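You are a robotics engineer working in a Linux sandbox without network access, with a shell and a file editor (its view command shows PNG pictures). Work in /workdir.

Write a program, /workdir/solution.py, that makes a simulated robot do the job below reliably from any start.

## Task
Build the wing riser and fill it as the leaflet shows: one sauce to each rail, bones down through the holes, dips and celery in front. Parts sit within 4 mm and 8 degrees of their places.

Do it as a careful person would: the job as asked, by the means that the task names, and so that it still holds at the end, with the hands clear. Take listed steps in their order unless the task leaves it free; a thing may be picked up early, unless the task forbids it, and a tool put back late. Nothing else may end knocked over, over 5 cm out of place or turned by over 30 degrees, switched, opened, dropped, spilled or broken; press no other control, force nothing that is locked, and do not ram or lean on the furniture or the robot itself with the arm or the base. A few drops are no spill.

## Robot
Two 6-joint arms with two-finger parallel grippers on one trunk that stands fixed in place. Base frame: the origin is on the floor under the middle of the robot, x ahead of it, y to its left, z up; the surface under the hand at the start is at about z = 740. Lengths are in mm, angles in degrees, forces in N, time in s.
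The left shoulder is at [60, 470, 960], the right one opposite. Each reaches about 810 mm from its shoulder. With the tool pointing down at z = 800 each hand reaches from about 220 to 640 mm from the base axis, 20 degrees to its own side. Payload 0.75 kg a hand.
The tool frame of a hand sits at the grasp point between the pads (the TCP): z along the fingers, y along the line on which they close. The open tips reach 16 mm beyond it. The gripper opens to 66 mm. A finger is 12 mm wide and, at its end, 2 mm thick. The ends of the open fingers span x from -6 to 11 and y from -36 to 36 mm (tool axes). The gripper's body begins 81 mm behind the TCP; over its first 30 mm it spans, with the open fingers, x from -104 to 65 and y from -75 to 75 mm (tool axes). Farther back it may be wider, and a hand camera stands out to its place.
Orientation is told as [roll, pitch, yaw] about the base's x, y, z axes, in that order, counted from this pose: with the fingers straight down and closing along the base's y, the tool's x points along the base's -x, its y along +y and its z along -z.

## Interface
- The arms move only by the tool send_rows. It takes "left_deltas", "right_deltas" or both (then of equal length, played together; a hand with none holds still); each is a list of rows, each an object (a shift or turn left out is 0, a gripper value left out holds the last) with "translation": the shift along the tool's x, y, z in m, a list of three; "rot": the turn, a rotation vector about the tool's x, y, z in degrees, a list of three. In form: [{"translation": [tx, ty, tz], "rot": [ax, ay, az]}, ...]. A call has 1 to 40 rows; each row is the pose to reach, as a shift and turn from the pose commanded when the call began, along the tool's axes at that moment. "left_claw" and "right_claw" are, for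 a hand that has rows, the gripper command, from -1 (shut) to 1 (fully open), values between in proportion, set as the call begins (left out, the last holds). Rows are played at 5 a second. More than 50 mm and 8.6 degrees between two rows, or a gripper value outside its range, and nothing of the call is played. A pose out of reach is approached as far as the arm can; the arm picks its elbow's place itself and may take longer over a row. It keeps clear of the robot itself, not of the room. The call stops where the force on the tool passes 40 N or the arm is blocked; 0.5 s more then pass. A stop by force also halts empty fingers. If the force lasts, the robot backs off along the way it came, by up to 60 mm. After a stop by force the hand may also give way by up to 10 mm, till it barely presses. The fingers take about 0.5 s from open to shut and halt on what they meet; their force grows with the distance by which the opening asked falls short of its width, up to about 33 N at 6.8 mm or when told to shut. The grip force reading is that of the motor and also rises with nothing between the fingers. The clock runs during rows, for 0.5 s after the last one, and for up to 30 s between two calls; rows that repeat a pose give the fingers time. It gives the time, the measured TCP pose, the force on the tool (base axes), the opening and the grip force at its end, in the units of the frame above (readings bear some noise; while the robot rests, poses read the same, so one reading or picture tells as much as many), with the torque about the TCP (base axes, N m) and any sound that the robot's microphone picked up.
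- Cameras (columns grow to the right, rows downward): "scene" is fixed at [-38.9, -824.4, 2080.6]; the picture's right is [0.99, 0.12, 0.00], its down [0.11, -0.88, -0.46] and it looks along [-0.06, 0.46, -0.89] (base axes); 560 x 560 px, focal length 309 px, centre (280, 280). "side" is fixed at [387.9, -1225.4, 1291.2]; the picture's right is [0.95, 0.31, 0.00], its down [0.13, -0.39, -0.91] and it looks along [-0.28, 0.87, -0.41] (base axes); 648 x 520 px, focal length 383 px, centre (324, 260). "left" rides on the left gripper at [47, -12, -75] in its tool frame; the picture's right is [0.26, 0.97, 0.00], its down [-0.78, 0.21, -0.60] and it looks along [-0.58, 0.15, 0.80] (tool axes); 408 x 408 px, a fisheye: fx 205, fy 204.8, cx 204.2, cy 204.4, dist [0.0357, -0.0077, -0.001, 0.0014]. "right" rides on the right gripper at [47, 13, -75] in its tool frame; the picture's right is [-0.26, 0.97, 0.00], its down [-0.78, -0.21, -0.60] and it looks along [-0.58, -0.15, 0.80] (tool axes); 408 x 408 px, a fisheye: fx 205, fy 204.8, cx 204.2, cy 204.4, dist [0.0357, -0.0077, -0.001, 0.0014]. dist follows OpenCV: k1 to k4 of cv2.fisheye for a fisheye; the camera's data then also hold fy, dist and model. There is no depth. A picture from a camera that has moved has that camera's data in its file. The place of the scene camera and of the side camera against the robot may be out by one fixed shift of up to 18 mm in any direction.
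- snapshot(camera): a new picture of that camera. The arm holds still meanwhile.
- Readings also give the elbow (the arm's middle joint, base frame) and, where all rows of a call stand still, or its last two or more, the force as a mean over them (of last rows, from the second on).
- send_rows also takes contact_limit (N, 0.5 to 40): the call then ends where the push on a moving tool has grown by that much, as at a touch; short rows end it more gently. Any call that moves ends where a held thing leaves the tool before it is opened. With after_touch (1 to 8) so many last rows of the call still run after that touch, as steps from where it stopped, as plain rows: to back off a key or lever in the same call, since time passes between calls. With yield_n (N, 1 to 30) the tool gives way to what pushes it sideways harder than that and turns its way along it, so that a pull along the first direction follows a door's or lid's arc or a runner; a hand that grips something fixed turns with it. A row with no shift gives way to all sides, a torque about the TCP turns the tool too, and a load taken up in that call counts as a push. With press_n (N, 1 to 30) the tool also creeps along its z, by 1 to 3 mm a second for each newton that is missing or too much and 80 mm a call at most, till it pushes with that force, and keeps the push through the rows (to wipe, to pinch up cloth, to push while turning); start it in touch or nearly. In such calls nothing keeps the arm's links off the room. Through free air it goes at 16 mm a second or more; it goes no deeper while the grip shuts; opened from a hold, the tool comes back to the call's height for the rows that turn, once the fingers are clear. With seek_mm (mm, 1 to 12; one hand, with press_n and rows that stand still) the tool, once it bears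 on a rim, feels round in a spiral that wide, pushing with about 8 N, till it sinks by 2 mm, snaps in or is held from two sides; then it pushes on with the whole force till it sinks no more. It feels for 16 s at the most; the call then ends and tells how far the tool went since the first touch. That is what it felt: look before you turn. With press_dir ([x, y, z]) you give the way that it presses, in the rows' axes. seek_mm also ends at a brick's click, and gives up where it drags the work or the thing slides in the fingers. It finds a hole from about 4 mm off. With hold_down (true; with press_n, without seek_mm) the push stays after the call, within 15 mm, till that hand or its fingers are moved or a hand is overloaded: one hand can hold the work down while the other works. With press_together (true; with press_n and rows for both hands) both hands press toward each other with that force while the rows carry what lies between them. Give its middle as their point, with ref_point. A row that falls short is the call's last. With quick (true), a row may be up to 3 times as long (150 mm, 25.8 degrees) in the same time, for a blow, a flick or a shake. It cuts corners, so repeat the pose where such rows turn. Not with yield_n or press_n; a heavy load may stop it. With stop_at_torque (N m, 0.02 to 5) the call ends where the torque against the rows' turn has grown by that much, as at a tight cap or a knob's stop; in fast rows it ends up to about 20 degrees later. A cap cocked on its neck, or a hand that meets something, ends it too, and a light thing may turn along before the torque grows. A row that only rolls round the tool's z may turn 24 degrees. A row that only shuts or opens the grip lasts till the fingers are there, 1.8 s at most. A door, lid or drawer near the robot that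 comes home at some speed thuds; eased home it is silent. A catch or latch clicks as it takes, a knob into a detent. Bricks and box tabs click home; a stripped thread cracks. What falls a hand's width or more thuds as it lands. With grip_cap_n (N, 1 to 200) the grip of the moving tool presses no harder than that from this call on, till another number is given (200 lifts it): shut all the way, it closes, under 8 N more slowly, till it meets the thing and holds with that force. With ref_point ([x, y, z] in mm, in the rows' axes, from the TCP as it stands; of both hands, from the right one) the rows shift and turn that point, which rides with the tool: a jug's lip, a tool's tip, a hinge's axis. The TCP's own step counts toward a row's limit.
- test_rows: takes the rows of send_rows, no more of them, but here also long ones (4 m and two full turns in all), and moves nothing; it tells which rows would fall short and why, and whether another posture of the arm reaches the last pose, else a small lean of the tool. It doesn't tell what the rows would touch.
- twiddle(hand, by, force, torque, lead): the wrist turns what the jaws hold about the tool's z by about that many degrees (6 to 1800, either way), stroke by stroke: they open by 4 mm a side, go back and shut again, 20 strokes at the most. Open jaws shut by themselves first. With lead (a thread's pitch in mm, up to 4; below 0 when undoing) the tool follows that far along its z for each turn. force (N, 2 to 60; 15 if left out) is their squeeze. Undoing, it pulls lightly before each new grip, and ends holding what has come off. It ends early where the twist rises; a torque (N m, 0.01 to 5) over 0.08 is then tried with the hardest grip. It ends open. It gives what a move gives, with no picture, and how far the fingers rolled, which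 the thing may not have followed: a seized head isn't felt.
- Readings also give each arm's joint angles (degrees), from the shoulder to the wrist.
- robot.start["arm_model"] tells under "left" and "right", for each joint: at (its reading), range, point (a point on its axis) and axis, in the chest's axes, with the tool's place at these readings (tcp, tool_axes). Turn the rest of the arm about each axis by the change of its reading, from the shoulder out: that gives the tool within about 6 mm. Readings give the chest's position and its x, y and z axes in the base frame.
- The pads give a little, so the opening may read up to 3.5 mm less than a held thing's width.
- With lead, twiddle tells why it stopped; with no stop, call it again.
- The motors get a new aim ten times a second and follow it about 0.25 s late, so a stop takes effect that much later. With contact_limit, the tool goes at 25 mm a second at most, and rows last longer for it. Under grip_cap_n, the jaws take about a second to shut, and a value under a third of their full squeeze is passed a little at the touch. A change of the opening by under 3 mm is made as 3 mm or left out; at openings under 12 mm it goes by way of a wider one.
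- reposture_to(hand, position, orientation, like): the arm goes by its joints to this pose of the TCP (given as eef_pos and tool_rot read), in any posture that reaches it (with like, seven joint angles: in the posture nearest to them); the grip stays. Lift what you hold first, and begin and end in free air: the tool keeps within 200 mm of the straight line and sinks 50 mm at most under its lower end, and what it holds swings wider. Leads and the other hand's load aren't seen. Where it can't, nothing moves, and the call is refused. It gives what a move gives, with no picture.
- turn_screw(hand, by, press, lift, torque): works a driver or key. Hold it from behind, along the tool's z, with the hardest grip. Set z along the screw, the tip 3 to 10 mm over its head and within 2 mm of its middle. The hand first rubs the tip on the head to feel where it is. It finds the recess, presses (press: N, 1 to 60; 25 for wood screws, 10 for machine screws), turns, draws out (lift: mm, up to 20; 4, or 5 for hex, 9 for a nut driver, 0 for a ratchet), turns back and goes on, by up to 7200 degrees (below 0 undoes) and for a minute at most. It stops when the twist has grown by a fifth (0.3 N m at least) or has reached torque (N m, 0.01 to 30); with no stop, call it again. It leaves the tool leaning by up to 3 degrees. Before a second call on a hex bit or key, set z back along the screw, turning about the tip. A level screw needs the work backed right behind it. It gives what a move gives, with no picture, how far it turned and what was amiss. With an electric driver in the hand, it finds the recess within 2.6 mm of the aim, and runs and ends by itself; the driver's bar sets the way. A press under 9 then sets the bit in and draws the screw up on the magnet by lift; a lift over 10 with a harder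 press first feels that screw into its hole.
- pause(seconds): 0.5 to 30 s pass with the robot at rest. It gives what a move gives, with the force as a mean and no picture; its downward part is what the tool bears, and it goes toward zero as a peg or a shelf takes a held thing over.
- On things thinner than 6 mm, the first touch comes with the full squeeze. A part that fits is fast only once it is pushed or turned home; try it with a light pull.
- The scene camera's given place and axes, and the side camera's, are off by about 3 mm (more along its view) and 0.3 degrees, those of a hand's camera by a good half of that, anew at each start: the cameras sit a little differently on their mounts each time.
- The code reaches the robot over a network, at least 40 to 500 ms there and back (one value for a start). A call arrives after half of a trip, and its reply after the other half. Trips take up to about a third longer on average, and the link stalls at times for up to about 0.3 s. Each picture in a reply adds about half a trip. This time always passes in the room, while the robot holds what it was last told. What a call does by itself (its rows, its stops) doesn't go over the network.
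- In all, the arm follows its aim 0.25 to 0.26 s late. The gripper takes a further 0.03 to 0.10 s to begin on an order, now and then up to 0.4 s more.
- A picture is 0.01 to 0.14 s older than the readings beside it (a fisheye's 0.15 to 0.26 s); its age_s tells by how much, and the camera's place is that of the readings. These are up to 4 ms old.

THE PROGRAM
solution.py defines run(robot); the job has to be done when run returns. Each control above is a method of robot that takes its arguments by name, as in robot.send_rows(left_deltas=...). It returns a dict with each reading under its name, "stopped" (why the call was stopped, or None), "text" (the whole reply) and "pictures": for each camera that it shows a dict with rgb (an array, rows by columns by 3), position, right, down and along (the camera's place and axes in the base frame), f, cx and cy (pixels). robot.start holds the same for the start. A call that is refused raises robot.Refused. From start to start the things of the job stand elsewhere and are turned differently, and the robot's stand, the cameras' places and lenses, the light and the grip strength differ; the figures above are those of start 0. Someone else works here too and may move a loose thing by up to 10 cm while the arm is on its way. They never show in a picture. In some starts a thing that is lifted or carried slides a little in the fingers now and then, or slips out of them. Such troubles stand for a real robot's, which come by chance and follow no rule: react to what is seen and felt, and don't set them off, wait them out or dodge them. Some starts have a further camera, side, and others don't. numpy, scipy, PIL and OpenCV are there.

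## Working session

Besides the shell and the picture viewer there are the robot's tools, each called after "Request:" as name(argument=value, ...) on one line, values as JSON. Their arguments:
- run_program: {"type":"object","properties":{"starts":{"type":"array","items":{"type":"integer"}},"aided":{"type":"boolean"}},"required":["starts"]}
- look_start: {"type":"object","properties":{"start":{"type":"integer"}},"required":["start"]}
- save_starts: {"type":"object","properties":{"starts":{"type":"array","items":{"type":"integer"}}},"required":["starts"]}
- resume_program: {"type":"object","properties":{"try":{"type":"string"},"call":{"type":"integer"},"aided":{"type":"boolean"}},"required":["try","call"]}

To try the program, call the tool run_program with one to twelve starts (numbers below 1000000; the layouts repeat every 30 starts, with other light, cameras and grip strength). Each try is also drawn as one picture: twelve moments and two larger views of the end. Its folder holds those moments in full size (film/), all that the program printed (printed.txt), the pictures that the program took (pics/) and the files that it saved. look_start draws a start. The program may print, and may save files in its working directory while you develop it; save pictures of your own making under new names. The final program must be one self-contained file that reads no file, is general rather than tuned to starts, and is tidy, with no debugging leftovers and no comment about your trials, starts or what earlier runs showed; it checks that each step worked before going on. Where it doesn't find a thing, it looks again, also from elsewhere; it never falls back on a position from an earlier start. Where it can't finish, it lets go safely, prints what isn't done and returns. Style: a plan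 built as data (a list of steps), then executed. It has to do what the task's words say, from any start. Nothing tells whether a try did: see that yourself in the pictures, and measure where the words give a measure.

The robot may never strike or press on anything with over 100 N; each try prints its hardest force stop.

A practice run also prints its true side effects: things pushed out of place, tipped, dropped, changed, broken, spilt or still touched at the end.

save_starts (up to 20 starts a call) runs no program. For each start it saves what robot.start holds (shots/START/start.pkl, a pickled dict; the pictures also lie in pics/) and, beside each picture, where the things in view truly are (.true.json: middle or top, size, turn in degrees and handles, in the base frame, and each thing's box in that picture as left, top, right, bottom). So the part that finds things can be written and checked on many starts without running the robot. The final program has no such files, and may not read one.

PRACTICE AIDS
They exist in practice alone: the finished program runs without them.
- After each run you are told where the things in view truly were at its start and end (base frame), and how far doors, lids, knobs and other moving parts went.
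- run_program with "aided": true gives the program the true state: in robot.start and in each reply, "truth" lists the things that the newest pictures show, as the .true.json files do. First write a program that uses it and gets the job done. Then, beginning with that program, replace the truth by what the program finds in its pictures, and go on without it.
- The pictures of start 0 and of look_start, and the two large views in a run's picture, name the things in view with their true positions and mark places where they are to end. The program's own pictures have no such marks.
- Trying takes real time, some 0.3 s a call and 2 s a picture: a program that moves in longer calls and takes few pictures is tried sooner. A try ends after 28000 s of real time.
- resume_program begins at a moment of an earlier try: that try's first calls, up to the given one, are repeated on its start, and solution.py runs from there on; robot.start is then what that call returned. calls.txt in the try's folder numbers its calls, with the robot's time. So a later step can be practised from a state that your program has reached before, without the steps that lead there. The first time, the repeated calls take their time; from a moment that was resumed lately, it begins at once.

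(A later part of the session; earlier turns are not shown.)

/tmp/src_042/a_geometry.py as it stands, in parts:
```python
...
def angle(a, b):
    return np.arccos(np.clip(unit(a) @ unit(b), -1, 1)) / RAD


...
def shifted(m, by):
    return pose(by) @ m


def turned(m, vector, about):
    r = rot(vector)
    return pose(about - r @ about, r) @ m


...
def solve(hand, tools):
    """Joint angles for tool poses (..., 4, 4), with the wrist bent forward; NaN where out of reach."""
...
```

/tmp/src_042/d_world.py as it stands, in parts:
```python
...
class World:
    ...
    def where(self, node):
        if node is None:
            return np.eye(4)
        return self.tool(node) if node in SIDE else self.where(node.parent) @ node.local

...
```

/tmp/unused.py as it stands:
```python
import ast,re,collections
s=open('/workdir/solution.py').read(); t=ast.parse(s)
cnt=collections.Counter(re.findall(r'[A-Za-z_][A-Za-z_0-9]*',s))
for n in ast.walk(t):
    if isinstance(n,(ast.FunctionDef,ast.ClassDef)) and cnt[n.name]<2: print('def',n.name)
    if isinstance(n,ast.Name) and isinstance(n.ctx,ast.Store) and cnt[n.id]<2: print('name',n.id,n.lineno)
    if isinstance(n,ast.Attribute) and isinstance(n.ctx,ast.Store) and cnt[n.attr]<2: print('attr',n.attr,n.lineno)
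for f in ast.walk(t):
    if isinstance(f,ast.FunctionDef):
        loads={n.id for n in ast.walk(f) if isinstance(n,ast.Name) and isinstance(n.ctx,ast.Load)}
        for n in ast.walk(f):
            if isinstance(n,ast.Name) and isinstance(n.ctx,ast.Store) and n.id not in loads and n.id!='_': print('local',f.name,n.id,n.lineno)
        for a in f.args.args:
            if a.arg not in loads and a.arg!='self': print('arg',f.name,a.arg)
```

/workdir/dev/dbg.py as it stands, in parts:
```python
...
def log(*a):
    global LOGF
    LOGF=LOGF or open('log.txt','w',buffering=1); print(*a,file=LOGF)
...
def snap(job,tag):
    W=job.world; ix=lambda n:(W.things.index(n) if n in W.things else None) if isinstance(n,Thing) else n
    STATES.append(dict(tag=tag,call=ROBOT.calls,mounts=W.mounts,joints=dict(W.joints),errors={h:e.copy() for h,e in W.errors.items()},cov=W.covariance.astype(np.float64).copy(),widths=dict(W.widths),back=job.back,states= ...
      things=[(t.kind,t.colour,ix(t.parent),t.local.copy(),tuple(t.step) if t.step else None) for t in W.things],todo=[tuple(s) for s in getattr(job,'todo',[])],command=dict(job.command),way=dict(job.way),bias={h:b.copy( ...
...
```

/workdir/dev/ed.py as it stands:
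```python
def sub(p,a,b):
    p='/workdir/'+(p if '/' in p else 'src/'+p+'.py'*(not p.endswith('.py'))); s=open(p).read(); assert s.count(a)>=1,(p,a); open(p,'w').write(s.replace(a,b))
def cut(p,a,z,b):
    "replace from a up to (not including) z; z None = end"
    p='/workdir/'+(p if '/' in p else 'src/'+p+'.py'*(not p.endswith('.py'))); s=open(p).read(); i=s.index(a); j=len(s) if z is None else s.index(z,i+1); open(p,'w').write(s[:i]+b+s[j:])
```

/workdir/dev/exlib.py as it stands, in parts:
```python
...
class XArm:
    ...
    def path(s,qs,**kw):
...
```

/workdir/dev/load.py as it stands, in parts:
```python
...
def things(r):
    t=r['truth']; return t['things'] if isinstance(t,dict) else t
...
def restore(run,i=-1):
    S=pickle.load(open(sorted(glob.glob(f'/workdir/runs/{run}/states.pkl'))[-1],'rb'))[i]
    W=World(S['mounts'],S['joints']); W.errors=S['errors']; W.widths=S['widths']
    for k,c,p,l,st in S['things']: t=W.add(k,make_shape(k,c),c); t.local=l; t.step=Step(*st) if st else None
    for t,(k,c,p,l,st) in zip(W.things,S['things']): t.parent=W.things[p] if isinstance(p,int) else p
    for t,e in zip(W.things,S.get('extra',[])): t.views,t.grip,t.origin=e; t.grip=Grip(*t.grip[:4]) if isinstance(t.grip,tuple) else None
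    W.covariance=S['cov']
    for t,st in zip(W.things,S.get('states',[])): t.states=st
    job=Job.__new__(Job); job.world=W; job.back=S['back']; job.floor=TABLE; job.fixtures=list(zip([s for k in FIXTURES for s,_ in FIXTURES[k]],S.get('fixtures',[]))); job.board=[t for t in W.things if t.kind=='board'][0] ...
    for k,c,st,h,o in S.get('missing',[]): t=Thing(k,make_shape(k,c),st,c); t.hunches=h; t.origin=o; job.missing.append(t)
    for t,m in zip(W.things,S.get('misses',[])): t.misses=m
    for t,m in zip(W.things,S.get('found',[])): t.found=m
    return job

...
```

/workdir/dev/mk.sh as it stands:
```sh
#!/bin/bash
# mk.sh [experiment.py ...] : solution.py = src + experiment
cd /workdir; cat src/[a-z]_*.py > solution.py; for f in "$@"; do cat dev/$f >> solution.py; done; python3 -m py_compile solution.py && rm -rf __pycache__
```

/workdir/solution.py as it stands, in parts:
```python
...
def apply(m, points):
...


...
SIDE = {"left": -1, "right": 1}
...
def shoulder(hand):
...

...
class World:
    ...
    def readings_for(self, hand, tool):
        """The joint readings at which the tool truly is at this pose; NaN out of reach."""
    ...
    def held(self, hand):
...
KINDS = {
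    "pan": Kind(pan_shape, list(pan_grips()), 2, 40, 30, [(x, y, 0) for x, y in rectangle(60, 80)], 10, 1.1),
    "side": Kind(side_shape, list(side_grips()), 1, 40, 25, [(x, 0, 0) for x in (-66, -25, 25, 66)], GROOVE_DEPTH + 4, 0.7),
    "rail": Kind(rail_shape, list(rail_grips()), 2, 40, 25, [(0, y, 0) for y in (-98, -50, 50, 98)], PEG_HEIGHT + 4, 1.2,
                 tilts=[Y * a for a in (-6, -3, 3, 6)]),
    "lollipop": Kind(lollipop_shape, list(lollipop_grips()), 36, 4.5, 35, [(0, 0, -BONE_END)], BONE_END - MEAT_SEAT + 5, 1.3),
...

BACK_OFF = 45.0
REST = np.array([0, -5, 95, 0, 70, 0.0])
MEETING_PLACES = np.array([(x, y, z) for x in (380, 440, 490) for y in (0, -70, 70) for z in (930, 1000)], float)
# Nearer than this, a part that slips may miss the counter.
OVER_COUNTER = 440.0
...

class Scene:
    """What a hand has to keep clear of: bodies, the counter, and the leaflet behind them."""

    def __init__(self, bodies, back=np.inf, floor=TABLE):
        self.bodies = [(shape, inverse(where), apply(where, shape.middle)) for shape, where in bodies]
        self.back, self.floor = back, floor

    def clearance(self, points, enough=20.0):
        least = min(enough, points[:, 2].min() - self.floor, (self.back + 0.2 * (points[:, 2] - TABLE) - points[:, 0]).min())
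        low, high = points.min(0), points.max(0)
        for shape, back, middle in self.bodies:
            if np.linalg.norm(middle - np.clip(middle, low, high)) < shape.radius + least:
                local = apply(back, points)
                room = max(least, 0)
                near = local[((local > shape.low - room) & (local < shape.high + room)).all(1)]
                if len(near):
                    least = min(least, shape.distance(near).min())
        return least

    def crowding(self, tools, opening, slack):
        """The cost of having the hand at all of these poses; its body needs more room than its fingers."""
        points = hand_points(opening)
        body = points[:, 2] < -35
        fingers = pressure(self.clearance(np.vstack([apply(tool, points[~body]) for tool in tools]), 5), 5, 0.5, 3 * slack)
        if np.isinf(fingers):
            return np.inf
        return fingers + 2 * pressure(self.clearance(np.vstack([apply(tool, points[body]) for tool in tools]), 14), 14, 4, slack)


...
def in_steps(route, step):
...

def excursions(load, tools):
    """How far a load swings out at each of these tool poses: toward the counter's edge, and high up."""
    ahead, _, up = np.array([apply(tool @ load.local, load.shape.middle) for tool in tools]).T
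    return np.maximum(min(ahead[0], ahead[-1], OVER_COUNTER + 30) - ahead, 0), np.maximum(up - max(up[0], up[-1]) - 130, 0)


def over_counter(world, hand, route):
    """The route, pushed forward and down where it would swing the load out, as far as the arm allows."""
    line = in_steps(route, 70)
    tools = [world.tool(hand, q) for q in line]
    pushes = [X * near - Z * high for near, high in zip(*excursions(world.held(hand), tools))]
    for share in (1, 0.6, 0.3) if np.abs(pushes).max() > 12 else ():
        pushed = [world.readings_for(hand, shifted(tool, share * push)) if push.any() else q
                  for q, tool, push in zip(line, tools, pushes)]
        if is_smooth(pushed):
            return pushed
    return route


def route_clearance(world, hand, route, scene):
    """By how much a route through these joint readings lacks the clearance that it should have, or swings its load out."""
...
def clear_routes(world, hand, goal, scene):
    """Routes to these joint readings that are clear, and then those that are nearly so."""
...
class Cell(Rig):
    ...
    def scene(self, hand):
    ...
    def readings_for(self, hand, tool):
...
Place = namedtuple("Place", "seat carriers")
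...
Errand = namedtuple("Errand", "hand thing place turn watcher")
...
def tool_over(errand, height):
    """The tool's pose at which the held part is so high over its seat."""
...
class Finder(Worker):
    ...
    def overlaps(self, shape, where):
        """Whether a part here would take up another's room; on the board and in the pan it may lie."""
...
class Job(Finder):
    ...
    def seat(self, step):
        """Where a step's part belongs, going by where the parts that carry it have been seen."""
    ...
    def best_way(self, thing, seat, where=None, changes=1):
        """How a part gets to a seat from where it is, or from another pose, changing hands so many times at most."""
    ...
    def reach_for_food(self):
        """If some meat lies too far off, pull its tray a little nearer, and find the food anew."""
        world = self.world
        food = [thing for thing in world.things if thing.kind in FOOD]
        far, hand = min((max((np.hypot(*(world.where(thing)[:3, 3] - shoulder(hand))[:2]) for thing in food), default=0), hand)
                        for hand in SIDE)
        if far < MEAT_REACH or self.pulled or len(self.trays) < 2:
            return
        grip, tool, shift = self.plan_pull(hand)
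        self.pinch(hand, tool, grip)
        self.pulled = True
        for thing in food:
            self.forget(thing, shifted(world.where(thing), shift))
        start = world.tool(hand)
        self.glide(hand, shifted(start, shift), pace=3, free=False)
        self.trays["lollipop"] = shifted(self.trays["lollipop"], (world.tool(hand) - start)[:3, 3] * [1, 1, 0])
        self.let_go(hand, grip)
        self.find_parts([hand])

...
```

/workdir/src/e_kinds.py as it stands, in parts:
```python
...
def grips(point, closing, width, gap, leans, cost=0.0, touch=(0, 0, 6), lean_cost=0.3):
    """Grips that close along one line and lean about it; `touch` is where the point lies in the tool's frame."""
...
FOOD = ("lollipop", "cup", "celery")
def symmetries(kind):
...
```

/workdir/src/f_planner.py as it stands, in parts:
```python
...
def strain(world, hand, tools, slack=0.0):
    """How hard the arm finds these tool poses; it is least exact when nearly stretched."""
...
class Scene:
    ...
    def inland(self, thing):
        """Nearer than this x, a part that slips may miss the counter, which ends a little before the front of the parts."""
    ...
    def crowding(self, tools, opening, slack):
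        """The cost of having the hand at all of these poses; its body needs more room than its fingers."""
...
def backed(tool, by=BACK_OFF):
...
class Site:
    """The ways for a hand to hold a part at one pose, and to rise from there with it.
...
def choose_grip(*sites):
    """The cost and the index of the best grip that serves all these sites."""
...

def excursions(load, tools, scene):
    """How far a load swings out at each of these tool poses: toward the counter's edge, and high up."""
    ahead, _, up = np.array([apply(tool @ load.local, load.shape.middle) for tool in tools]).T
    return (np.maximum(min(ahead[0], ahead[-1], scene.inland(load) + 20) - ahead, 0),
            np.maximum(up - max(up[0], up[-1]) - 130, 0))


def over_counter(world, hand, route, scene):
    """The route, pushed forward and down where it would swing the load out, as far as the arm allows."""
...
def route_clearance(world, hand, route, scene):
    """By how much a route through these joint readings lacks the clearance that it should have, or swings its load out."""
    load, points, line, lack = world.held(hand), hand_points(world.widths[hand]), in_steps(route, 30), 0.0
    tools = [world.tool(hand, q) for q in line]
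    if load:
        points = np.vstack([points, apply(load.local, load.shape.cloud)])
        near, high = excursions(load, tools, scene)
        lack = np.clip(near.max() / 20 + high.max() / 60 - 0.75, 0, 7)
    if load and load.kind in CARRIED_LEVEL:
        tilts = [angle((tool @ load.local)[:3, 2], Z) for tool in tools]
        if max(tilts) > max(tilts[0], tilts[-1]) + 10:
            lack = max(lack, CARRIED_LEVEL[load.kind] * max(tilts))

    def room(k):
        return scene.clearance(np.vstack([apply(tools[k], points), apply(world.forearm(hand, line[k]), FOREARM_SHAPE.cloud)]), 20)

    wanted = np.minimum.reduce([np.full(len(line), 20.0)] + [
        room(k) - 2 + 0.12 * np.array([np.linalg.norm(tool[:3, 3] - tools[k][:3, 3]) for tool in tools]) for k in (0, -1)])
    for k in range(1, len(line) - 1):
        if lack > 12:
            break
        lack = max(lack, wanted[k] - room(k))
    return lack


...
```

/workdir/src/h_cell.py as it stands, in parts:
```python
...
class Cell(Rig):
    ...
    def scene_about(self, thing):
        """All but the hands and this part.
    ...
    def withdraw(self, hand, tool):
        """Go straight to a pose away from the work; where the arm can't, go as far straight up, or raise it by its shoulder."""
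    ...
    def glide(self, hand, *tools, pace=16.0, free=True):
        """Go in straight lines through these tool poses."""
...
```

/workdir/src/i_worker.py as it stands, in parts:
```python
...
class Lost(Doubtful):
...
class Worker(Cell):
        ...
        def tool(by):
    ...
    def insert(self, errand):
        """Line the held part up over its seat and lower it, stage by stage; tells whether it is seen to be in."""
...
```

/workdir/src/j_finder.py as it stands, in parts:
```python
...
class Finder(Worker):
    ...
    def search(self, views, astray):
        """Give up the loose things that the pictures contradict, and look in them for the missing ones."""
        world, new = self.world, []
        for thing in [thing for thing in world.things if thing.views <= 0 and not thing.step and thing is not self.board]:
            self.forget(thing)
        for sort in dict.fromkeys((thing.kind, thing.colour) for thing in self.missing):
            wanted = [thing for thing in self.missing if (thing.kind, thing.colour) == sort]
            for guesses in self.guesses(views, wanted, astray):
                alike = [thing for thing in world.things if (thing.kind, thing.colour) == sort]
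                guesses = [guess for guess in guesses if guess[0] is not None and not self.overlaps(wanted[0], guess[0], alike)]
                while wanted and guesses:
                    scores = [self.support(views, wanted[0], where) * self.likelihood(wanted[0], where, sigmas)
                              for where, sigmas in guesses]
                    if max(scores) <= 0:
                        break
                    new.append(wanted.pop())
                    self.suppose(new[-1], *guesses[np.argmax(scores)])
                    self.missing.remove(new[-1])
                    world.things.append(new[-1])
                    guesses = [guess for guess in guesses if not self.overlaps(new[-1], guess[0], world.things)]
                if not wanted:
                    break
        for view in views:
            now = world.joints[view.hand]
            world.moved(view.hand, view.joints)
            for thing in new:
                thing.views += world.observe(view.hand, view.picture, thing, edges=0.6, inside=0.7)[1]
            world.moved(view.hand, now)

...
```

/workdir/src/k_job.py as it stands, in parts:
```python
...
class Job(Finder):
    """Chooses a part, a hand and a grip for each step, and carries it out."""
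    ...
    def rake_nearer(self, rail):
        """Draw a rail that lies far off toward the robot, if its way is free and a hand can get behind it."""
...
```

```bash
cd /workdir && sed -i 's/back=job.back,/back=job.back,front=job.front,/' dev/dbg.py && sed -i "s/S.get('front',300)/S.get('front',job.back-350)/" dev/load.py && cat > dev/shove.py <<'E'

_carry=Job.carry_out
def carry(self,step):
    W=self.world
    free=[t for t in W.things if t.kind=='rail' and not t.step]
    if step.kind=='lollipop':
        self.todo=self.todo[:1]; raise SystemError('rails done')
    if step.kind=='rail' and len(free)==1 and not getattr(self,'shoved',0):
        self.shoved=1; rail=free[0]; where=W.where(rail); by=[24,27,30][int(self.robot.start['left_eef_pos'][0]*10)%3]
        turn=max(symmetries('rail'),key=lambda t:(where@t)[0,0]); sc=self.scene_about(rail)
        gs=[g._replace(pose=turn@g.pose) for g in grips((-28,0,5),Y,50,5,[-35],touch=(4,0,17))]
        g=min(gs,key=lambda g:strain(W,'left',where@g.pose)+sc.crowding([where@g.pose],60,.3))
        self.reach_in('left',rail,g); self.glide('left',shifted(W.tool('left'),(where@turn)[:3,0]*(by+7)),pace=3,free=False)
        self.withdraw('left',backed(W.tool('left'))); print('shoved',by)
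        raise Lost(rail)
    return _carry(self,step)
Job.carry_out=carry
E
cat > /tmp/a2.py <<'E'
import sys; sys.path.insert(0,'/workdir/dev')
from load import *
job=restore('043_start343',3); W=job.world
R=sorted([t for t in W.things if t.kind=='rail'],key=lambda t:W.where(t)[0,3]); W.things.remove(R[0]); W.things.remove(R[1]); r=R[2]
l0=r.local.copy()
class Done(Exception): pass
def reach_in(h,t,g):
    T=W.where(t)@g.pose; print('  rake',h,'lean',angle(T[:3,2],-Z).round(),T[:3,3],T[:3,2],solve(h,T)); raise Done
job.reach_in=reach_in; job.rest=lambda h:None
for dx,dy,yaw in [(12,0,0),(20,0,0),(27,9,-2),(27,-30,8),(33,0,-10),(27,100,0)]:
    r.local=shifted(turned(l0,Z*yaw,l0[:3,3]),(dx,dy,0)); print(dx,dy,yaw,'grip cost',choose_grip(Site(W,'left',r,W.where(r),25,job.scene_about(r)))[0])
    try: job.rake_nearer(r); print('  none')
    except Done: pass
E
python3 /tmp/a2.py; cat dev/t12.py | head -30
```

```text
12 0 0 grip cost 1.4139202632585497
  rake left lean 34.0 [721.45 317.34 773.85] [ 0.57 -0.   -0.82] [ 15.53  61.22  51.03 -15.07  35.22  25.43]
20 0 0 grip cost 3.454140481910483
  rake left lean 34.0 [729.45 317.34 773.85] [ 0.57 -0.   -0.82] [ 15.31  63.44  46.5  -14.09  37.41  24.12]
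27 9 -2 grip cost inf
  rake left lean 34.0 [736.44 325.35 773.85] [ 0.57 -0.02 -0.82] [ 13.99  64.64  44.04 -10.88  37.96  18.66]
27 -30 8 grip cost 1.8367677628163572
  rake left lean 39.0 [730.45 290.46 768.13] [ 0.63  0.09 -0.77] [  19.88   66.01   44.5   -29.34   37.15 -133.53]
33 0 -10 grip cost inf
  rake left lean 39.0 [742.43 312.34 773.22] [ 0.63 -0.11 -0.77] [13.65 63.73 48.17 -4.66 28.8   7.03]
27 100 0 grip cost inf
  rake left lean 29.0 [736.09 417.34 774.35] [ 0.49 -0.   -0.87] [ 5.17 63.43 44.55 -3.61 42.73  7.27]
# planner feasibility over layouts
from lay import *
import time
def tag(w): return (w.hand[0].upper() if not w.taking else w.hand[0]+OTHER[w.hand][0])+'%.0f'%(w.cost-2*bool(w.taking)) if w.cost<99 else 'XX'
def fake(s):
    W=layout(s); job=Job.__new__(Job); job.world=W; job.board=[t for t in W.things if t.kind=='board'][0]; job.missing=[]; job.trays={}; job.floor=TABLE; job.find_trays(); job.note_fixtures()
    if s in(15,16):
        g,tool,sh=job.plan_pull('right'); print(g.pose[:3,3],g.cost,sh,Scene([(t.shape,W.where(t)) for t in W.things]).clearance(apply(tool,hand_points(g.opening))[hand_points(g.opening)[:,2]<0]))
        for t in W.things:
            if t.kind in FOOD: t.local=shifted(t.local,sh)
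        job.find_trays(); job.note_fixtures()
    job.back=45+max(apply(W.where(t),t.shape.cloud)[:,0].max() for t in W.things); job.front=min(apply(W.where(t),t.shape.cloud)[:,0].min() for t in W.things); job.todo=build_plan(W.where(job.board),max(W.where(t)[0,3] for t in W.things if t.kind=="rail")); return job
def put(job,t,P):
    if t.origin is None: t.origin=job.world.where(t)
    t.parent=job.board; t.local=inverse(job.board.local)@P
if __name__=='__main__':
 lo=int(os.environ.get('FROM',0)); hi=int(os.environ.get('TO',20))
 for s in map(int,sys.argv[1:]):
    job=fake(s); W=job.world; t0=time.time(); line=[]
    for i in range(hi):
        step=job.todo[0]; seat=job.seat(step); C=job.candidates(step); t=C[0]; pre=''
        if i>=lo:
            w=min((job.best_way(t,seat) for t in C),key=lambda w:w.cost); t=w.thing
            if np.isinf(w.cost):
                    try: p=job.station(t,seat); pre+='[%s %s%s]'%(tag(job.best_way(t,p.seat())),'P' if p.carriers else 'T',p.seat()[:2,3].round()); put(job,t,p.seat()); w=job.best_way(t,seat)
                    except AttributeError: pass
            line.append('%-3s'%(pre+tag(w)+('/%.0f'%(90-angle(w.grip.pose[:3,1],Z)))*(w.grip.width==37.3))+('~' if w.turn is not None and w.turn[2,2]<.9999 else '')+(' |' if i in(0,2,5,8,11,14,17) else ''))
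        put(job,t,seat); t.step=step; job.todo.pop(0)
    print('%2d'%s,' '.join(line),'%.0fs'%(time.time()-t0),flush=True)
```

```bash
cd /workdir/dev && (timeout 500 python3 t12.py 12 13 15 16 17 29 > /tmp/p1.txt 2>&1 & timeout 500 python3 t12.py 0 1 4 11 21 22 > /tmp/p2.txt 2>&1; wait); cat /tmp/p1.txt /tmp/p2.txt; cd .. && dev/mk.sh shove.py dbg.py
```

```text
12 L1  | lr1 L0  | L0  L6/-15~ L4/-15~ | R0  rl3 rl2 | R0  rl2 rl2 | R0  rl2 rl2 | R2  R0  R0  | rl2 R1  30s
13 L1  | lr1 L0  | L0  L4/-15 L5/-15~ | R1  rl2 R0  | R0  rl2 R0  | R0  rl2 R0  | R0  R0  R0  | R3 ~ R1  18s
[ -45.96 -137.5    21.69] 0.03333333333333333 [-13.81 -39.67  -0.  ] 6.715970914438506
15 L1  | L1  L0  | L0  L0  L2/-15 | R0  rl2 rl2 | R0  rl2 rl2 | R0  rl1 rl2 | [R1 P[444. 116.]]L0 R1  R0  | rl2 R1  35s
[   5.   -137.5    21.69] 0.03333333333333333 [ -0. -42.  -0.] 7.551571466400836
16 L1  | L1  L0  | L0  L0  L2/-15 | R1  rl2 rl2 | R0  rl2 rl2 | R0  rl2 rl1 | [R1 P[454. 116.]]L0 R1  R0  | rl2 R0  36s
17 L1  | lr1 L0  | L0  L4/-15 L4/-15~ | R0  rl3 rl2 | R0  rl2 rl2 | R0  R2  rl2 | R1  R0  R0  | rl2 R1  26s
29 L1  | lr1 L0  | L0  L4/-15 L4/-15~ | R0  rl3 rl2 | R0  rl2 rl2 | R1  R1  rl2 | R1  R0  R0  | rl2 R1  26s
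 0 L1  | lr1 L0  | L0  L0  L4/-15~ | R1  rl2 R0  | R0  R0  rl2 | R0  R0  rl2 | R0  R0  R0  | rl2 R1  17s
 1 L1  | lr1 L0  | L0  L2 ~ L4/-15 | rl2 R1  R0  | rl2 R0  R0  | rl2 R0  R0  | R0  R0  R0  | R2 ~ R1  23s
 4 L3  | L0  lr3 | L0  L1  lr3/-15 | R2  R1  R0  | rl3 rl2 R1  | rl2 rl2 rl2 | [R1 P[386.  79.]]L0 [R1 P[386.  79.]]L0 [R1 P[386.  79.]]L0 | rl4 R3 ~ 50s
11 L1  | L2  L0  | L0  L0  L2/-15 | R0  rl2 rl2 | R0  rl2 rl2 | R0  R2  rl2 | R1  R0  R0  | rl2 R1  44s
21 L1  | lr1 L0  | L0  L0  L1  | R0  R1  rl2 | R0  R0  rl2 | R0  R0  rl2 | R0  R0  R0  | rl2 R1  23s
22 L2  | lr1 L0  | L0  lr1 lr3/-15 | rl2 R1  R0  | rl3 R0  R0  | rl2 R0  R0  | R0  R0  R0  | R3 ~ R1  19s
```

Request:
run_program(starts=[13,342,359], aided=true)

```text
start 13: the program ran to its end; ended at 569 s after 451 calls; force stops 0; side effects: none; picture: runs/044_start13/film.png
truly, at the start (base frame, mm): wing riser board middle [518.0, -22.0, 752.0], turned -88.0 degrees; drip pan middle [465.0, 268.0, 752.0], turned -90.0 degrees; stepped side middle [469.0, 427.0, 802.0], turned -90.0 degrees; stepped side middle [469.0, 383.0, 802.0], turned -90.0 degrees; wing rail middle [570.0, 315.0, 757.0], turned -90.0 degrees; buffalo chicken lollipop middle [540.0, -275.0, 760.0], turned -88.0 degrees; buffalo chicken lollipop middle [642.0, -332.0, 760.0], turned -88.0 degrees; buffalo chicken lollipop middle [438.0, -218.0, 760.0], turned -88.0 degrees; wing rail middle [626.0, 315.0, 757.0], turned -90.0 degrees; barbecue chicken lollipop middle [638.0, -212.0, 760.0], turned -88.0 degrees; barbecue chicken lollipop middle [440.0, -278.0, 760.0], turned -88.0 degrees; barbecue chicken lollipop middle [542.0, -335.0, 760.0], turned -88.0 degrees; wing rail middle [682.0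, 315.0, 757.0], turned -90.0 degrees; lemon chicken lollipop middle [442.0, -337.0, 760.0], turned -88.0 degrees; lemon chicken lollipop middle [538.0, -215.0, 760.0], turned -88.0 degrees; lemon chicken lollipop middle [640.0, -272.0, 760.0], turned -88.0 degrees
truly, at the end (base frame, mm): wing riser board middle [519.0, -21.0, 752.0], turned -88.0 degrees; drip pan middle [558.0, -20.0, 768.0], turned 93.0 degrees; stepped side middle [555.0, 78.0, 806.0], turned -88.0 degrees; stepped side middle [563.0, -118.0, 806.0], turned -88.0 degrees; wing rail middle [513.0, -22.0, 815.0], turned -88.0 degrees; buffalo chicken lollipop middle [540.0, -275.0, 760.0], turned -88.0 degrees; buffalo chicken lollipop middle [642.0, -332.0, 760.0], turned -88.0 degrees; buffalo chicken lollipop middle [438.0, -218.0, 760.0], turned -88.0 degrees; wing rail middle [605.0, -19.0, 855.0], turned -87.0 degrees; barbecue chicken lollipop middle [638.0, -212.0, 760.0], turned -88.0 degrees; barbecue chicken lollipop middle [440.0, -278.0, 760.0], turned -88.0 degrees; barbecue chicken lollipop middle [542.0, -335.0, 760.0], turned -88.0 degrees; wing rail middle [559.0, -19.0, 835.0], turned -88.0 degrees; lemon chicken lollipop middle [442.0, -337.0, 760.0], turned -88.0 degrees; lemon chicken lollipop middle [538.0, -215.0, 760.0], turned -88.0 degrees; lemon chicken lollipop middle [640.0, -272.0, 760.0], turned -88.0 degrees
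shoved 30
Trying again: the rail is not where it was.
Trying again: the rail had to be drawn nearer.
Trying again: the left arm was stopped: stopped in row 4 (left hand): the held thing left the tool; the commanded pose is now the measured one.
CRASH SystemError('rails done')
c451 p158 t568 cpu71 ['5:the rail is not where it was', '5:the rail had to be drawn nearer', '5:the left arm was stopped: stopped in row 4 (left hand): the held thing']

start 342: the program ran to its end; ended at 515 s after 441 calls; force stops 0; side effects: none; picture: runs/044_start342/film.png
truly, at the start (base frame, mm): wing riser board middle [558.0, 57.0, 752.0], turned -92.0 degrees; drip pan middle [465.0, 328.0, 752.0], turned -93.0 degrees; stepped side middle [477.0, 486.0, 802.0], turned -93.0 degrees; stepped side middle [475.0, 442.0, 802.0], turned -93.0 degrees; wing rail middle [572.0, 369.0, 757.0], turned -93.0 degrees; buffalo chicken lollipop middle [545.0, -217.0, 760.0], turned -89.0 degrees; buffalo chicken lollipop middle [646.0, -275.0, 760.0], turned -89.0 degrees; buffalo chicken lollipop middle [443.0, -160.0, 760.0], turned -89.0 degrees; wing rail middle [628.0, 367.0, 757.0], turned -93.0 degrees; barbecue chicken lollipop middle [643.0, -155.0, 760.0], turned -89.0 degrees; barbecue chicken lollipop middle [445.0, -219.0, 760.0], turned -89.0 degrees; barbecue chicken lollipop middle [546.0, -277.0, 760.0], turned -89.0 degrees; wing rail middle [684.0, 364.0, 757.0], turned -93.0 degrees; lemon chicken lollipop middle [446.0, -279.0, 760.0], turned -89.0 degrees; lemon chicken lollipop middle [543.0, -157.0, 760.0], turned -89.0 degrees; lemon chicken lollipop middle [645.0, -214.0, 760.0], turned -89.0 degrees
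truly, at the end (base frame, mm): wing riser board middle [559.0, 58.0, 752.0], turned -92.0 degrees; drip pan middle [600.0, 56.0, 768.0], turned 88.0 degrees; stepped side middle [603.0, 155.0, 806.0], turned -92.0 degrees; stepped side middle [597.0, -41.0, 806.0], turned -92.0 degrees; wing rail middle [555.0, 58.0, 815.0], turned -92.0 degrees; buffalo chicken lollipop middle [545.0, -217.0, 760.0], turned -89.0 degrees; buffalo chicken lollipop middle [646.0, -275.0, 760.0], turned -89.0 degrees; buffalo chicken lollipop middle [443.0, -160.0, 760.0], turned -89.0 degrees; wing rail middle [647.0, 55.0, 855.0], turned -92.0 degrees; barbecue chicken lollipop middle [643.0, -155.0, 760.0], turned -89.0 degrees; barbecue chicken lollipop middle [445.0, -219.0, 760.0], turned -89.0 degrees; barbecue chicken lollipop middle [546.0, -277.0, 760.0], turned -89.0 degrees; wing rail middle [601.0, 57.0, 835.0], turned -92.0 degrees; lemon chicken lollipop middle [446.0, -279.0, 760.0], turned -89.0 degrees; lemon chicken lollipop middle [543.0, -157.0, 760.0], turned -89.0 degrees; lemon chicken lollipop middle [645.0, -214.0, 760.0], turned -89.0 degrees
shoved 27
Trying again: the rail is not where it was.
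Trying again: the rail had to be drawn nearer.
CRASH SystemError('rails done')
c441 p172 t515 cpu56 ['5:the rail is not where it was', '5:the rail had to be drawn nearer']

start 359: the program ran to its end; ended at 516 s after 420 calls; force stops 0; side effects: none; picture: runs/044_start359/film.png
truly, at the start (base frame, mm): wing riser board middle [547.0, 54.0, 752.0], turned -88.0 degrees; drip pan middle [465.0, 318.0, 752.0], turned -90.0 degrees; stepped side middle [469.0, 477.0, 802.0], turned -90.0 degrees; stepped side middle [469.0, 433.0, 802.0], turned -90.0 degrees; wing rail middle [570.0, 365.0, 757.0], turned -90.0 degrees; buffalo chicken lollipop middle [548.0, -208.0, 760.0], turned -88.0 degrees; buffalo chicken lollipop middle [650.0, -265.0, 760.0], turned -88.0 degrees; buffalo chicken lollipop middle [446.0, -151.0, 760.0], turned -88.0 degrees; wing rail middle [626.0, 365.0, 757.0], turned -90.0 degrees; barbecue chicken lollipop middle [646.0, -145.0, 760.0], turned -88.0 degrees; barbecue chicken lollipop middle [448.0, -211.0, 760.0], turned -88.0 degrees; barbecue chicken lollipop middle [550.0, -268.0, 760.0], turned -88.0 degrees; wing rail middle [682.0, 365.0, 757.0], turned -90.0 degrees; lemon chicken lollipop middle [450.0, -271.0, 760.0], turned -88.0 degrees; lemon chicken lollipop middle [546.0, -148.0, 760.0], turned -88.0 degrees; lemon chicken lollipop middle [648.0, -205.0, 760.0], turned -88.0 degrees
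truly, at the end (base frame, mm): wing riser board middle [547.0, 54.0, 752.0], turned -88.0 degrees; drip pan middle [586.0, 54.0, 768.0], turned 92.0 degrees; stepped side middle [584.0, 153.0, 806.0], turned -88.0 degrees; stepped side middle [589.0, -43.0, 806.0], turned -88.0 degrees; wing rail middle [541.0, 53.0, 815.0], turned 92.0 degrees; buffalo chicken lollipop middle [548.0, -208.0, 760.0], turned -88.0 degrees; buffalo chicken lollipop middle [650.0, -265.0, 760.0], turned -88.0 degrees; buffalo chicken lollipop middle [446.0, -151.0, 760.0], turned -88.0 degrees; wing rail middle [633.0, 56.0, 855.0], turned -88.0 degrees; barbecue chicken lollipop middle [646.0, -145.0, 760.0], turned -88.0 degrees; barbecue chicken lollipop middle [448.0, -211.0, 760.0], turned -88.0 degrees; barbecue chicken lollipop middle [550.0, -268.0, 760.0], turned -88.0 degrees; wing rail middle [587.0, 54.0, 835.0], turned -88.0 degrees; lemon chicken lollipop middle [450.0, -271.0, 760.0], turned -88.0 degrees; lemon chicken lollipop middle [546.0, -148.0, 760.0], turned -88.0 degrees; lemon chicken lollipop middle [648.0, -205.0, 760.0], turned -88.0 degrees
shoved 30
Trying again: the rail is not where it was.
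Trying again: the rail had to be drawn nearer.
CRASH SystemError('rails done')
c420 p152 t516 cpu59 ['5:the rail is not where it was', '5:the rail had to be drawn nearer']
```

```bash
cd /workdir && grep -n "STEP 5" -A40 runs/044_start13/log.txt | cut -c1-170 | head -48; python3 - <<'E'
import sys; sys.path.insert(0,'/workdir/dev')
from load import *
for i in (1,2):
    job=restore('043_start343',i); W=job.world
    print(i,[(str(t),W.where(t)[:3,3].round().tolist(),t.views) for t in W.things+job.missing if t.kind in FOOD and t in W.things],[ (str(t),t.hunches[0][:3,3].round().tolist()) for t in job.missing if t.hunches])
E
```

```text
63:#13 c320 p120 t402 cpu45 STEP 5 rail None
64-  #14 c331 p123 t418 TROUBLE the rail is not where it was
65-  #15 c345 p127 t430 searched 1s [('rail', [0.0, 0.0, 0.0, 713.0, 318.0, 752.0])] missing []
66:#16 c347 p127 t434 cpu47 STEP 5 rail None
67-  #17 c359 p130 t455 TROUBLE the rail had to be drawn nearer
68-  #18 c374 p134 t472 searched 1s [('rail', [-0.0, -0.0, -0.0, 672.0, 318.0, 752.0])] missing []
69:#19 c376 p134 t476 cpu54 STEP 5 rail None
70-  c376 p134 t476 pick l cost 4.9 lean 23 at [-2.7 37.  15. ] w37.3
71-    c386 p137 t492 took w35.8 f33.2 local [ 0.   0.1  0.  -0.5 -0.  -0.5]
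72-  #20 c389 p138 t494 put l cost 2.7 tilt 6
73-  STOP 391 stopped in row 4 (left hand): the held thing left the tool; the commanded pose is now the measured one
74-  #21 c392 p138 t497 TROUBLE the left arm was stopped: stopped in row 4 (left hand): the held thing left the tool; the commanded pose is now the measured one
75-  #22 c409 p142 t513 searched 1s [('rail', [0.0, 0.0, 4.0, 695.0, 329.0, 752.0])] missing []
76:#23 c411 p142 t517 cpu63 STEP 5 rail None
77-  c411 p142 t517 pick l cost 4.6 lean 23 at [-3.2 45.4 17.1] w37.3
78-    c421 p145 t532 took w36.1 f32.4 local [ 0.  -0.2  0.   1.1  0.   0. ]
79-  #24 c424 p146 t534 put l cost 1.9 tilt 3
80-    c434 p150 t550 over w off [ 0.6  1.5 20.2] rot [ 0.2 -0.2  0.1] w36.1 F[-1.  2.  1.]
81-    c437 p152 t553 over w off [ 0.2  0.2 22. ] rot [-0.1 -0.   0.2] w36.1 F[ 2. -1.  2.]
82-    c440 p154 t556 DOWN w off [0.  0.1 9.8] rot [-0.6  0.1  0.1] w36.1 F[ 0. -1.  1.]
83-    c443 p156 t558 caught up side
84-    c443 p156 t558 caught up rail
85-    c443 p156 t558 DOWN w off [-0.5  0.2  1.7] rot [-0.3  0.1  0. ] w36.1 F[-5.  4.  4.]
86-    c451 p158 t568 free off [-0.6  1.2  0.7] rot [-0.1  3.1 -0.1] w46.2 F[ 5. -4. -0.]
87-#25 c451 p158 t568 cpu71 STEP 6 lollipop yellow
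88-Traceback (most recent call last):
89-  File "solution.py", line 2817, in run
90-    try: _run(ROBOT)
91-         ~~~~^^^^^^^
92-  File "solution.py", line 2682, in run
93-    job.work()
94-    ~~~~~~~~^^
95-  File "solution.py", line 2653, in work
96-    self.insist(self.carry_out, self.todo[0])
97-    ~~~~~~~~~~~^^^^^^^^^^^^^^^^^^^^^^^^^^^^^^
98-  File "solution.py", line 2571, in insist
99-    return action(*arguments)
100-  File "solution.py", line 2768, in g
101-    r=f(self,*a,**k)
102-  File "solution.py", line 2698, in carry
103-    self.todo=self.todo[:1]; raise SystemError('rails done')
104-                             ^^^^^^^^^^^^^^^^^^^^^^^^^^^^^^^
105-SystemError: rails done
106-
1 [('pale cup', [789.0, 151.0, 744.0], 2)] []
2 [] [('pale cup', [788.0, 152.0, 744.0]), ('red cup', [426.0, -414.0, 744.0]), ('green cup', [567.0, -409.0, 744.0]), ('yellow lollipop', [467.0, -335.0, 761.0]), ('yellow lollipop', [666.0, -268.0, 761.0]), ('yellow lollipop', [563.0, -212.0, 762.0]), ('brown lollipop', [568.0, -332.0, 760.0]), ('brown lollipop', [465.0, -275.0, 761.0]), ('brown lollipop', [664.0, -209.0, 761.0]), ('red lollipop', [565.0, -272.0, 762.0]), ('red lollipop', [668.0, -329.0, 761.0]), ('red lollipop', [463.0, -215.0, 761.0]), ('celery', [654.0, -387.0, 743.0]), ('celery', [656.0, -427.0, 742.0])]
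```

```bash
cd /workdir && cat > /tmp/a3.py <<'E'
import glob,re,collections
P=collections.Counter(); S=collections.Counter(); ev=collections.defaultdict(list); N=collections.Counter()
for f in sorted(glob.glob('runs/0[2-4]*/log.txt')):
    run=f.split('/')[1]
    if int(run[:3])<25: continue
    kind=None; cur=None; lay=int(run.split('start')[1])%30; N[lay]+=1
    for l in open(f):
        m=re.search(r'STEP \d+ (\w+)',l)
        if m: kind=m[1]
        m=re.search(r' pick .* w([\d.]+)',l)
        if m: cur=(kind,m[1] if kind=='rail' else ''); P[cur]+=1
        if ' over cost' in l: cur=(kind,'over'); P[cur]+=1
        if 'STOP' in l and 'left the tool' in l: S[cur]+=1; ev[lay].append('%s:%s%s@%s'%(run[:3],cur[0][:4],cur[1],re.search(r'row (\d+)',l)[1]))
for k in P: print(k,P[k],S[k])
for l in sorted(N): print(l,N[l],' '.join(ev[l]))
E
python3 /tmp/a3.py
```

```text
('pan', '') 118 10
('side', '') 170 0
('side', 'over') 74 3
('rail', '36.0') 151 2
('rail', '37.3') 103 3
('lollipop', '') 720 7
('lollipop', 'over') 338 3
('cup', '') 240 1
('celery', '') 144 3
('rail', 'over') 20 0
('celery', 'over') 45 0
('pan', 'over') 11 1
1 6 
2 3 029:pan@8
3 3 
4 8 026:pan@9 029:panover@2
5 2 
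6 5 025:loll@5 039:pan@13
7 2 039:loll@9
8 4 029:cup@2 031:rail37.3@4 031:lollover@5 039:lollover@5
9 4 039:loll@5
10 2 
11 2 025:loll@4
12 6 
13 4 043:sideover@18 044:rail37.3@4
14 1 
15 9 034:sideover@5 039:rail36.0@4 039:lollover@5
16 14 026:pan@6 031:cele@5 032:pan@5
17 9 031:pan@9 034:loll@5
18 1 
19 2 
20 3 029:cele@4
21 2 040:loll@5
22 2 
23 2 
24 2 029:pan@8
25 2 040:sideover@5
26 2 
27 1 
29 6 025:pan@7 025:pan@8 026:pan@7 034:rail37.3@4 040:rail36.0@1 040:loll@4 040:cele@1
```

```bash
cd /workdir && cat > /tmp/e2.py <<'E'
import sys; sys.path.insert(0,'/workdir/dev')
from ed import *
cut('f_planner','def excursions(','def over_counter(','''def excursions(load, tools, scene):
    """How far a load swings out at each of these tool poses: toward the counter's edge (+) or out of reach (-), and high up."""
    ahead, _, up = np.array([apply(tool @ load.local, load.shape.middle) for tool in tools]).T
    nearest, farthest = min(ahead[0], ahead[-1], scene.inland(load) + 20), max(ahead[0], ahead[-1], EASY_REACH)
    return np.clip(ahead, nearest, farthest) - ahead, np.maximum(up - max(up[0], up[-1]) - 130, 0)


''')
sub('f_planner','"""The route, pushed forward and down where it would swing the load out, as far as the arm allows."""','"""The route, pushed back in where it would swing the load out, as far as the arm allows."""')
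sub('f_planner','[X * near - Z * high for near, high in','[X * out - Z * high for out, high in')
sub('f_planner','''        near, high = excursions(load, tools, scene)
        lack = np.clip(near.max() / 20''','''        out, high = excursions(load, tools, scene)
        lack = np.clip(out.max() / 20''')
sub('f_planner','''BACK_OFF = 45.0
''','''BACK_OFF = 45.0
# Up to this x a part can be taken however it lies; beyond this level distance from the shoulders, not at all.
EASY_REACH, UTMOST_REACH = 610, 755
''')
sub('f_planner','''class Scene:''','''def level_distance(hand, where):
    return np.hypot(*(where[:3, 3] - shoulder(hand))[:2])


class Scene:''')
sub('k_job','''        far, hand = min((max((np.hypot(*(world.where(thing)[:3, 3] - shoulder(hand))[:2]) for thing in food), default=0), hand)
                        for hand in SIDE)''','''        far, hand = min((max((level_distance(hand, world.where(thing)) for thing in food), default=0), hand) for hand in SIDE)''')
sub('j_finder','''                guesses = [guess for guess in guesses if guess[0] is not None and not self.overlaps(wanted[0], guess[0], alike)]
''','''                guesses = [(where, sigmas) for where, sigmas in guesses
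                           if where is not None and not self.overlaps(wanted[0], where, alike)
                           and min(level_distance(hand, where) for hand in SIDE) < UTMOST_REACH]
''')
E
python3 /tmp/e2.py && dev/mk.sh && awk 'length($0)>130' solution.py; python3 /tmp/unused.py; cat > /tmp/a4.py <<'E'
import sys,time; sys.path.insert(0,'/workdir/dev')
from load import *
for run in sys.argv[1:]:
    SS=pickle.load(open(f'/workdir/runs/{run}/states.pkl','rb')); out=[]
    for i,S in enumerate(SS):
        if S['tag'] not in('put',): continue
        job=restore(run,i); W=job.world; hand=[h for h in SIDE if W.held(h)][0]; th=W.held(hand); step=job.todo[0]
        if th.origin is None: continue
        way=job.best_way(th,job.seat(step),changes=0)
        if np.isinf(way.cost): continue
        er=Errand(hand,th,Place(lambda:job.seat(step),[job.board]),way.turn,None)
        goal=job.readings_for(hand,tool_over(er,KINDS[th.kind].entry+14)); t0=time.time(); sc=job.scene(hand)
        r=next(clear_routes(W,hand,goal,sc),None)
        if r is None: out.append(th.kind[:3]+' NONE'); continue
        line=in_steps([W.joints[hand]]+list(r),30); o,h=excursions(th,[W.tool(hand,q) for q in line],sc)
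        out.append('%s %d/%d/%d l%.0f %.0fs'%(th.kind[:3],o.max(),o.min(),h.max(),route_clearance(W,hand,[W.joints[hand]]+list(r),sc),time.time()-t0))
    print(run,'; '.join(out),flush=True)
E
(python3 /tmp/a4.py 044_start13 040_start329 040_start306 > /tmp/p1.txt 2>&1 & python3 /tmp/a4.py 044_start342 040_start313 040_start321 > /tmp/p2.txt 2>&1; wait); cat /tmp/p1.txt /tmp/p2.txt
```

```text
def run
def __str__
044_start13 pan 27/0/0 l1 5s; sid 0/0/0 l0 0s; sid 0/0/0 l0 0s; rai 0/0/0 l0 0s; rai 0/0/0 l0 0s; rai 0/0/0 l0 0s; rai 0/0/0 l0 0s
040_start329 pan 24/0/0 l0 5s; sid 6/0/6 l0 0s; sid 0/0/0 l0 0s; rai 0/0/0 l0 0s; rai 0/0/0 l0 0s; rai 0/0/0 l0 0s; lol 0/-5/0 l0 0s; lol 0/0/0 l0 0s; lol 0/0/0 l0 0s; lol 0/0/0 l0 0s; lol 0/0/0 l0 0s; lol 4/0/0 l0 0s; lol 0/0/0 l0 0s; lol 0/0/0 l0 0s; lol 3/0/0 l0 0s; cup 0/0/0 l0 0s; cup 0/0/0 l0 0s; cup 6/0/0 l0 0s; cel 0/0/0 l0 2s; cel 0/0/0 l0 2s; cel 0/0/0 l0 1s
040_start306 pan 0/0/0 l0 0s; sid 8/0/4 l0 0s; sid 0/0/0 l0 0s; rai 0/0/0 l0 0s; rai 0/0/0 l0 0s; rai 0/-11/0 l0 0s; lol 0/0/0 l0 0s; lol 0/0/0 l0 0s; lol 0/0/0 l0 0s; lol 0/0/0 l0 0s; lol 0/0/0 l0 0s; lol 0/0/0 l0 0s; lol 0/0/0 l0 0s; lol 0/0/0 l0 0s; lol 1/0/0 l0 1s; cup 0/0/0 l0 0s; cup 0/0/0 l0 0s; cup 0/0/0 l0 0s; cel 0/-13/56 l1 5s; cel 0/0/0 l0 2s
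044_start342 pan 0/0/0 l0 0s; sid 0/0/0 l0 0s; sid 0/-11/0 l0 0s; rai 0/0/0 l0 0s; rai 0/0/0 l0 0s; rai 0/0/0 l0 0s
040_start313 pan 0/0/0 l1 5s; sid 0/0/0 l0 0s; sid 0/0/0 l0 0s; rai 0/0/0 l0 0s; rai 0/0/0 l0 0s; rai 0/0/0 l0 0s; lol 0/0/0 l0 0s; lol 0/0/0 l0 0s; lol 0/-1/0 l0 0s; lol 0/0/0 l0 0s; lol 2/0/0 l0 0s; lol 0/0/0 l0 0s; lol 0/0/0 l0 0s; lol 0/0/0 l0 0s; lol 0/0/0 l0 0s; cup 0/0/0 l0 0s; cup 0/0/0 l0 0s; cup 6/0/0 l0 0s; cel 0/-10/53 l1 5s; cel 0/0/0 l0 2s
040_start321 pan 0/0/0 l0 0s; sid 0/0/0 l0 0s; sid 0/0/0 l0 0s; rai 0/0/10 l0 0s; rai 0/0/0 l0 0s; rai 0/0/0 l0 1s; lol 0/0/0 l0 0s; lol 0/0/0 l0 0s; lol 0/0/0 l0 0s; lol 0/0/0 l0 0s; lol 0/0/0 l0 0s; lol 0/0/0 l0 0s; lol 0/0/0 l0 0s; lol 0/0/0 l0 0s; lol 0/0/0 l0 0s; cup 0/0/0 l0 0s; cup 0/0/0 l0 0s; cup 0/0/0 l0 0s; cel 0/0/0 l0 0s; cel 0/0/0 l0 1s
```

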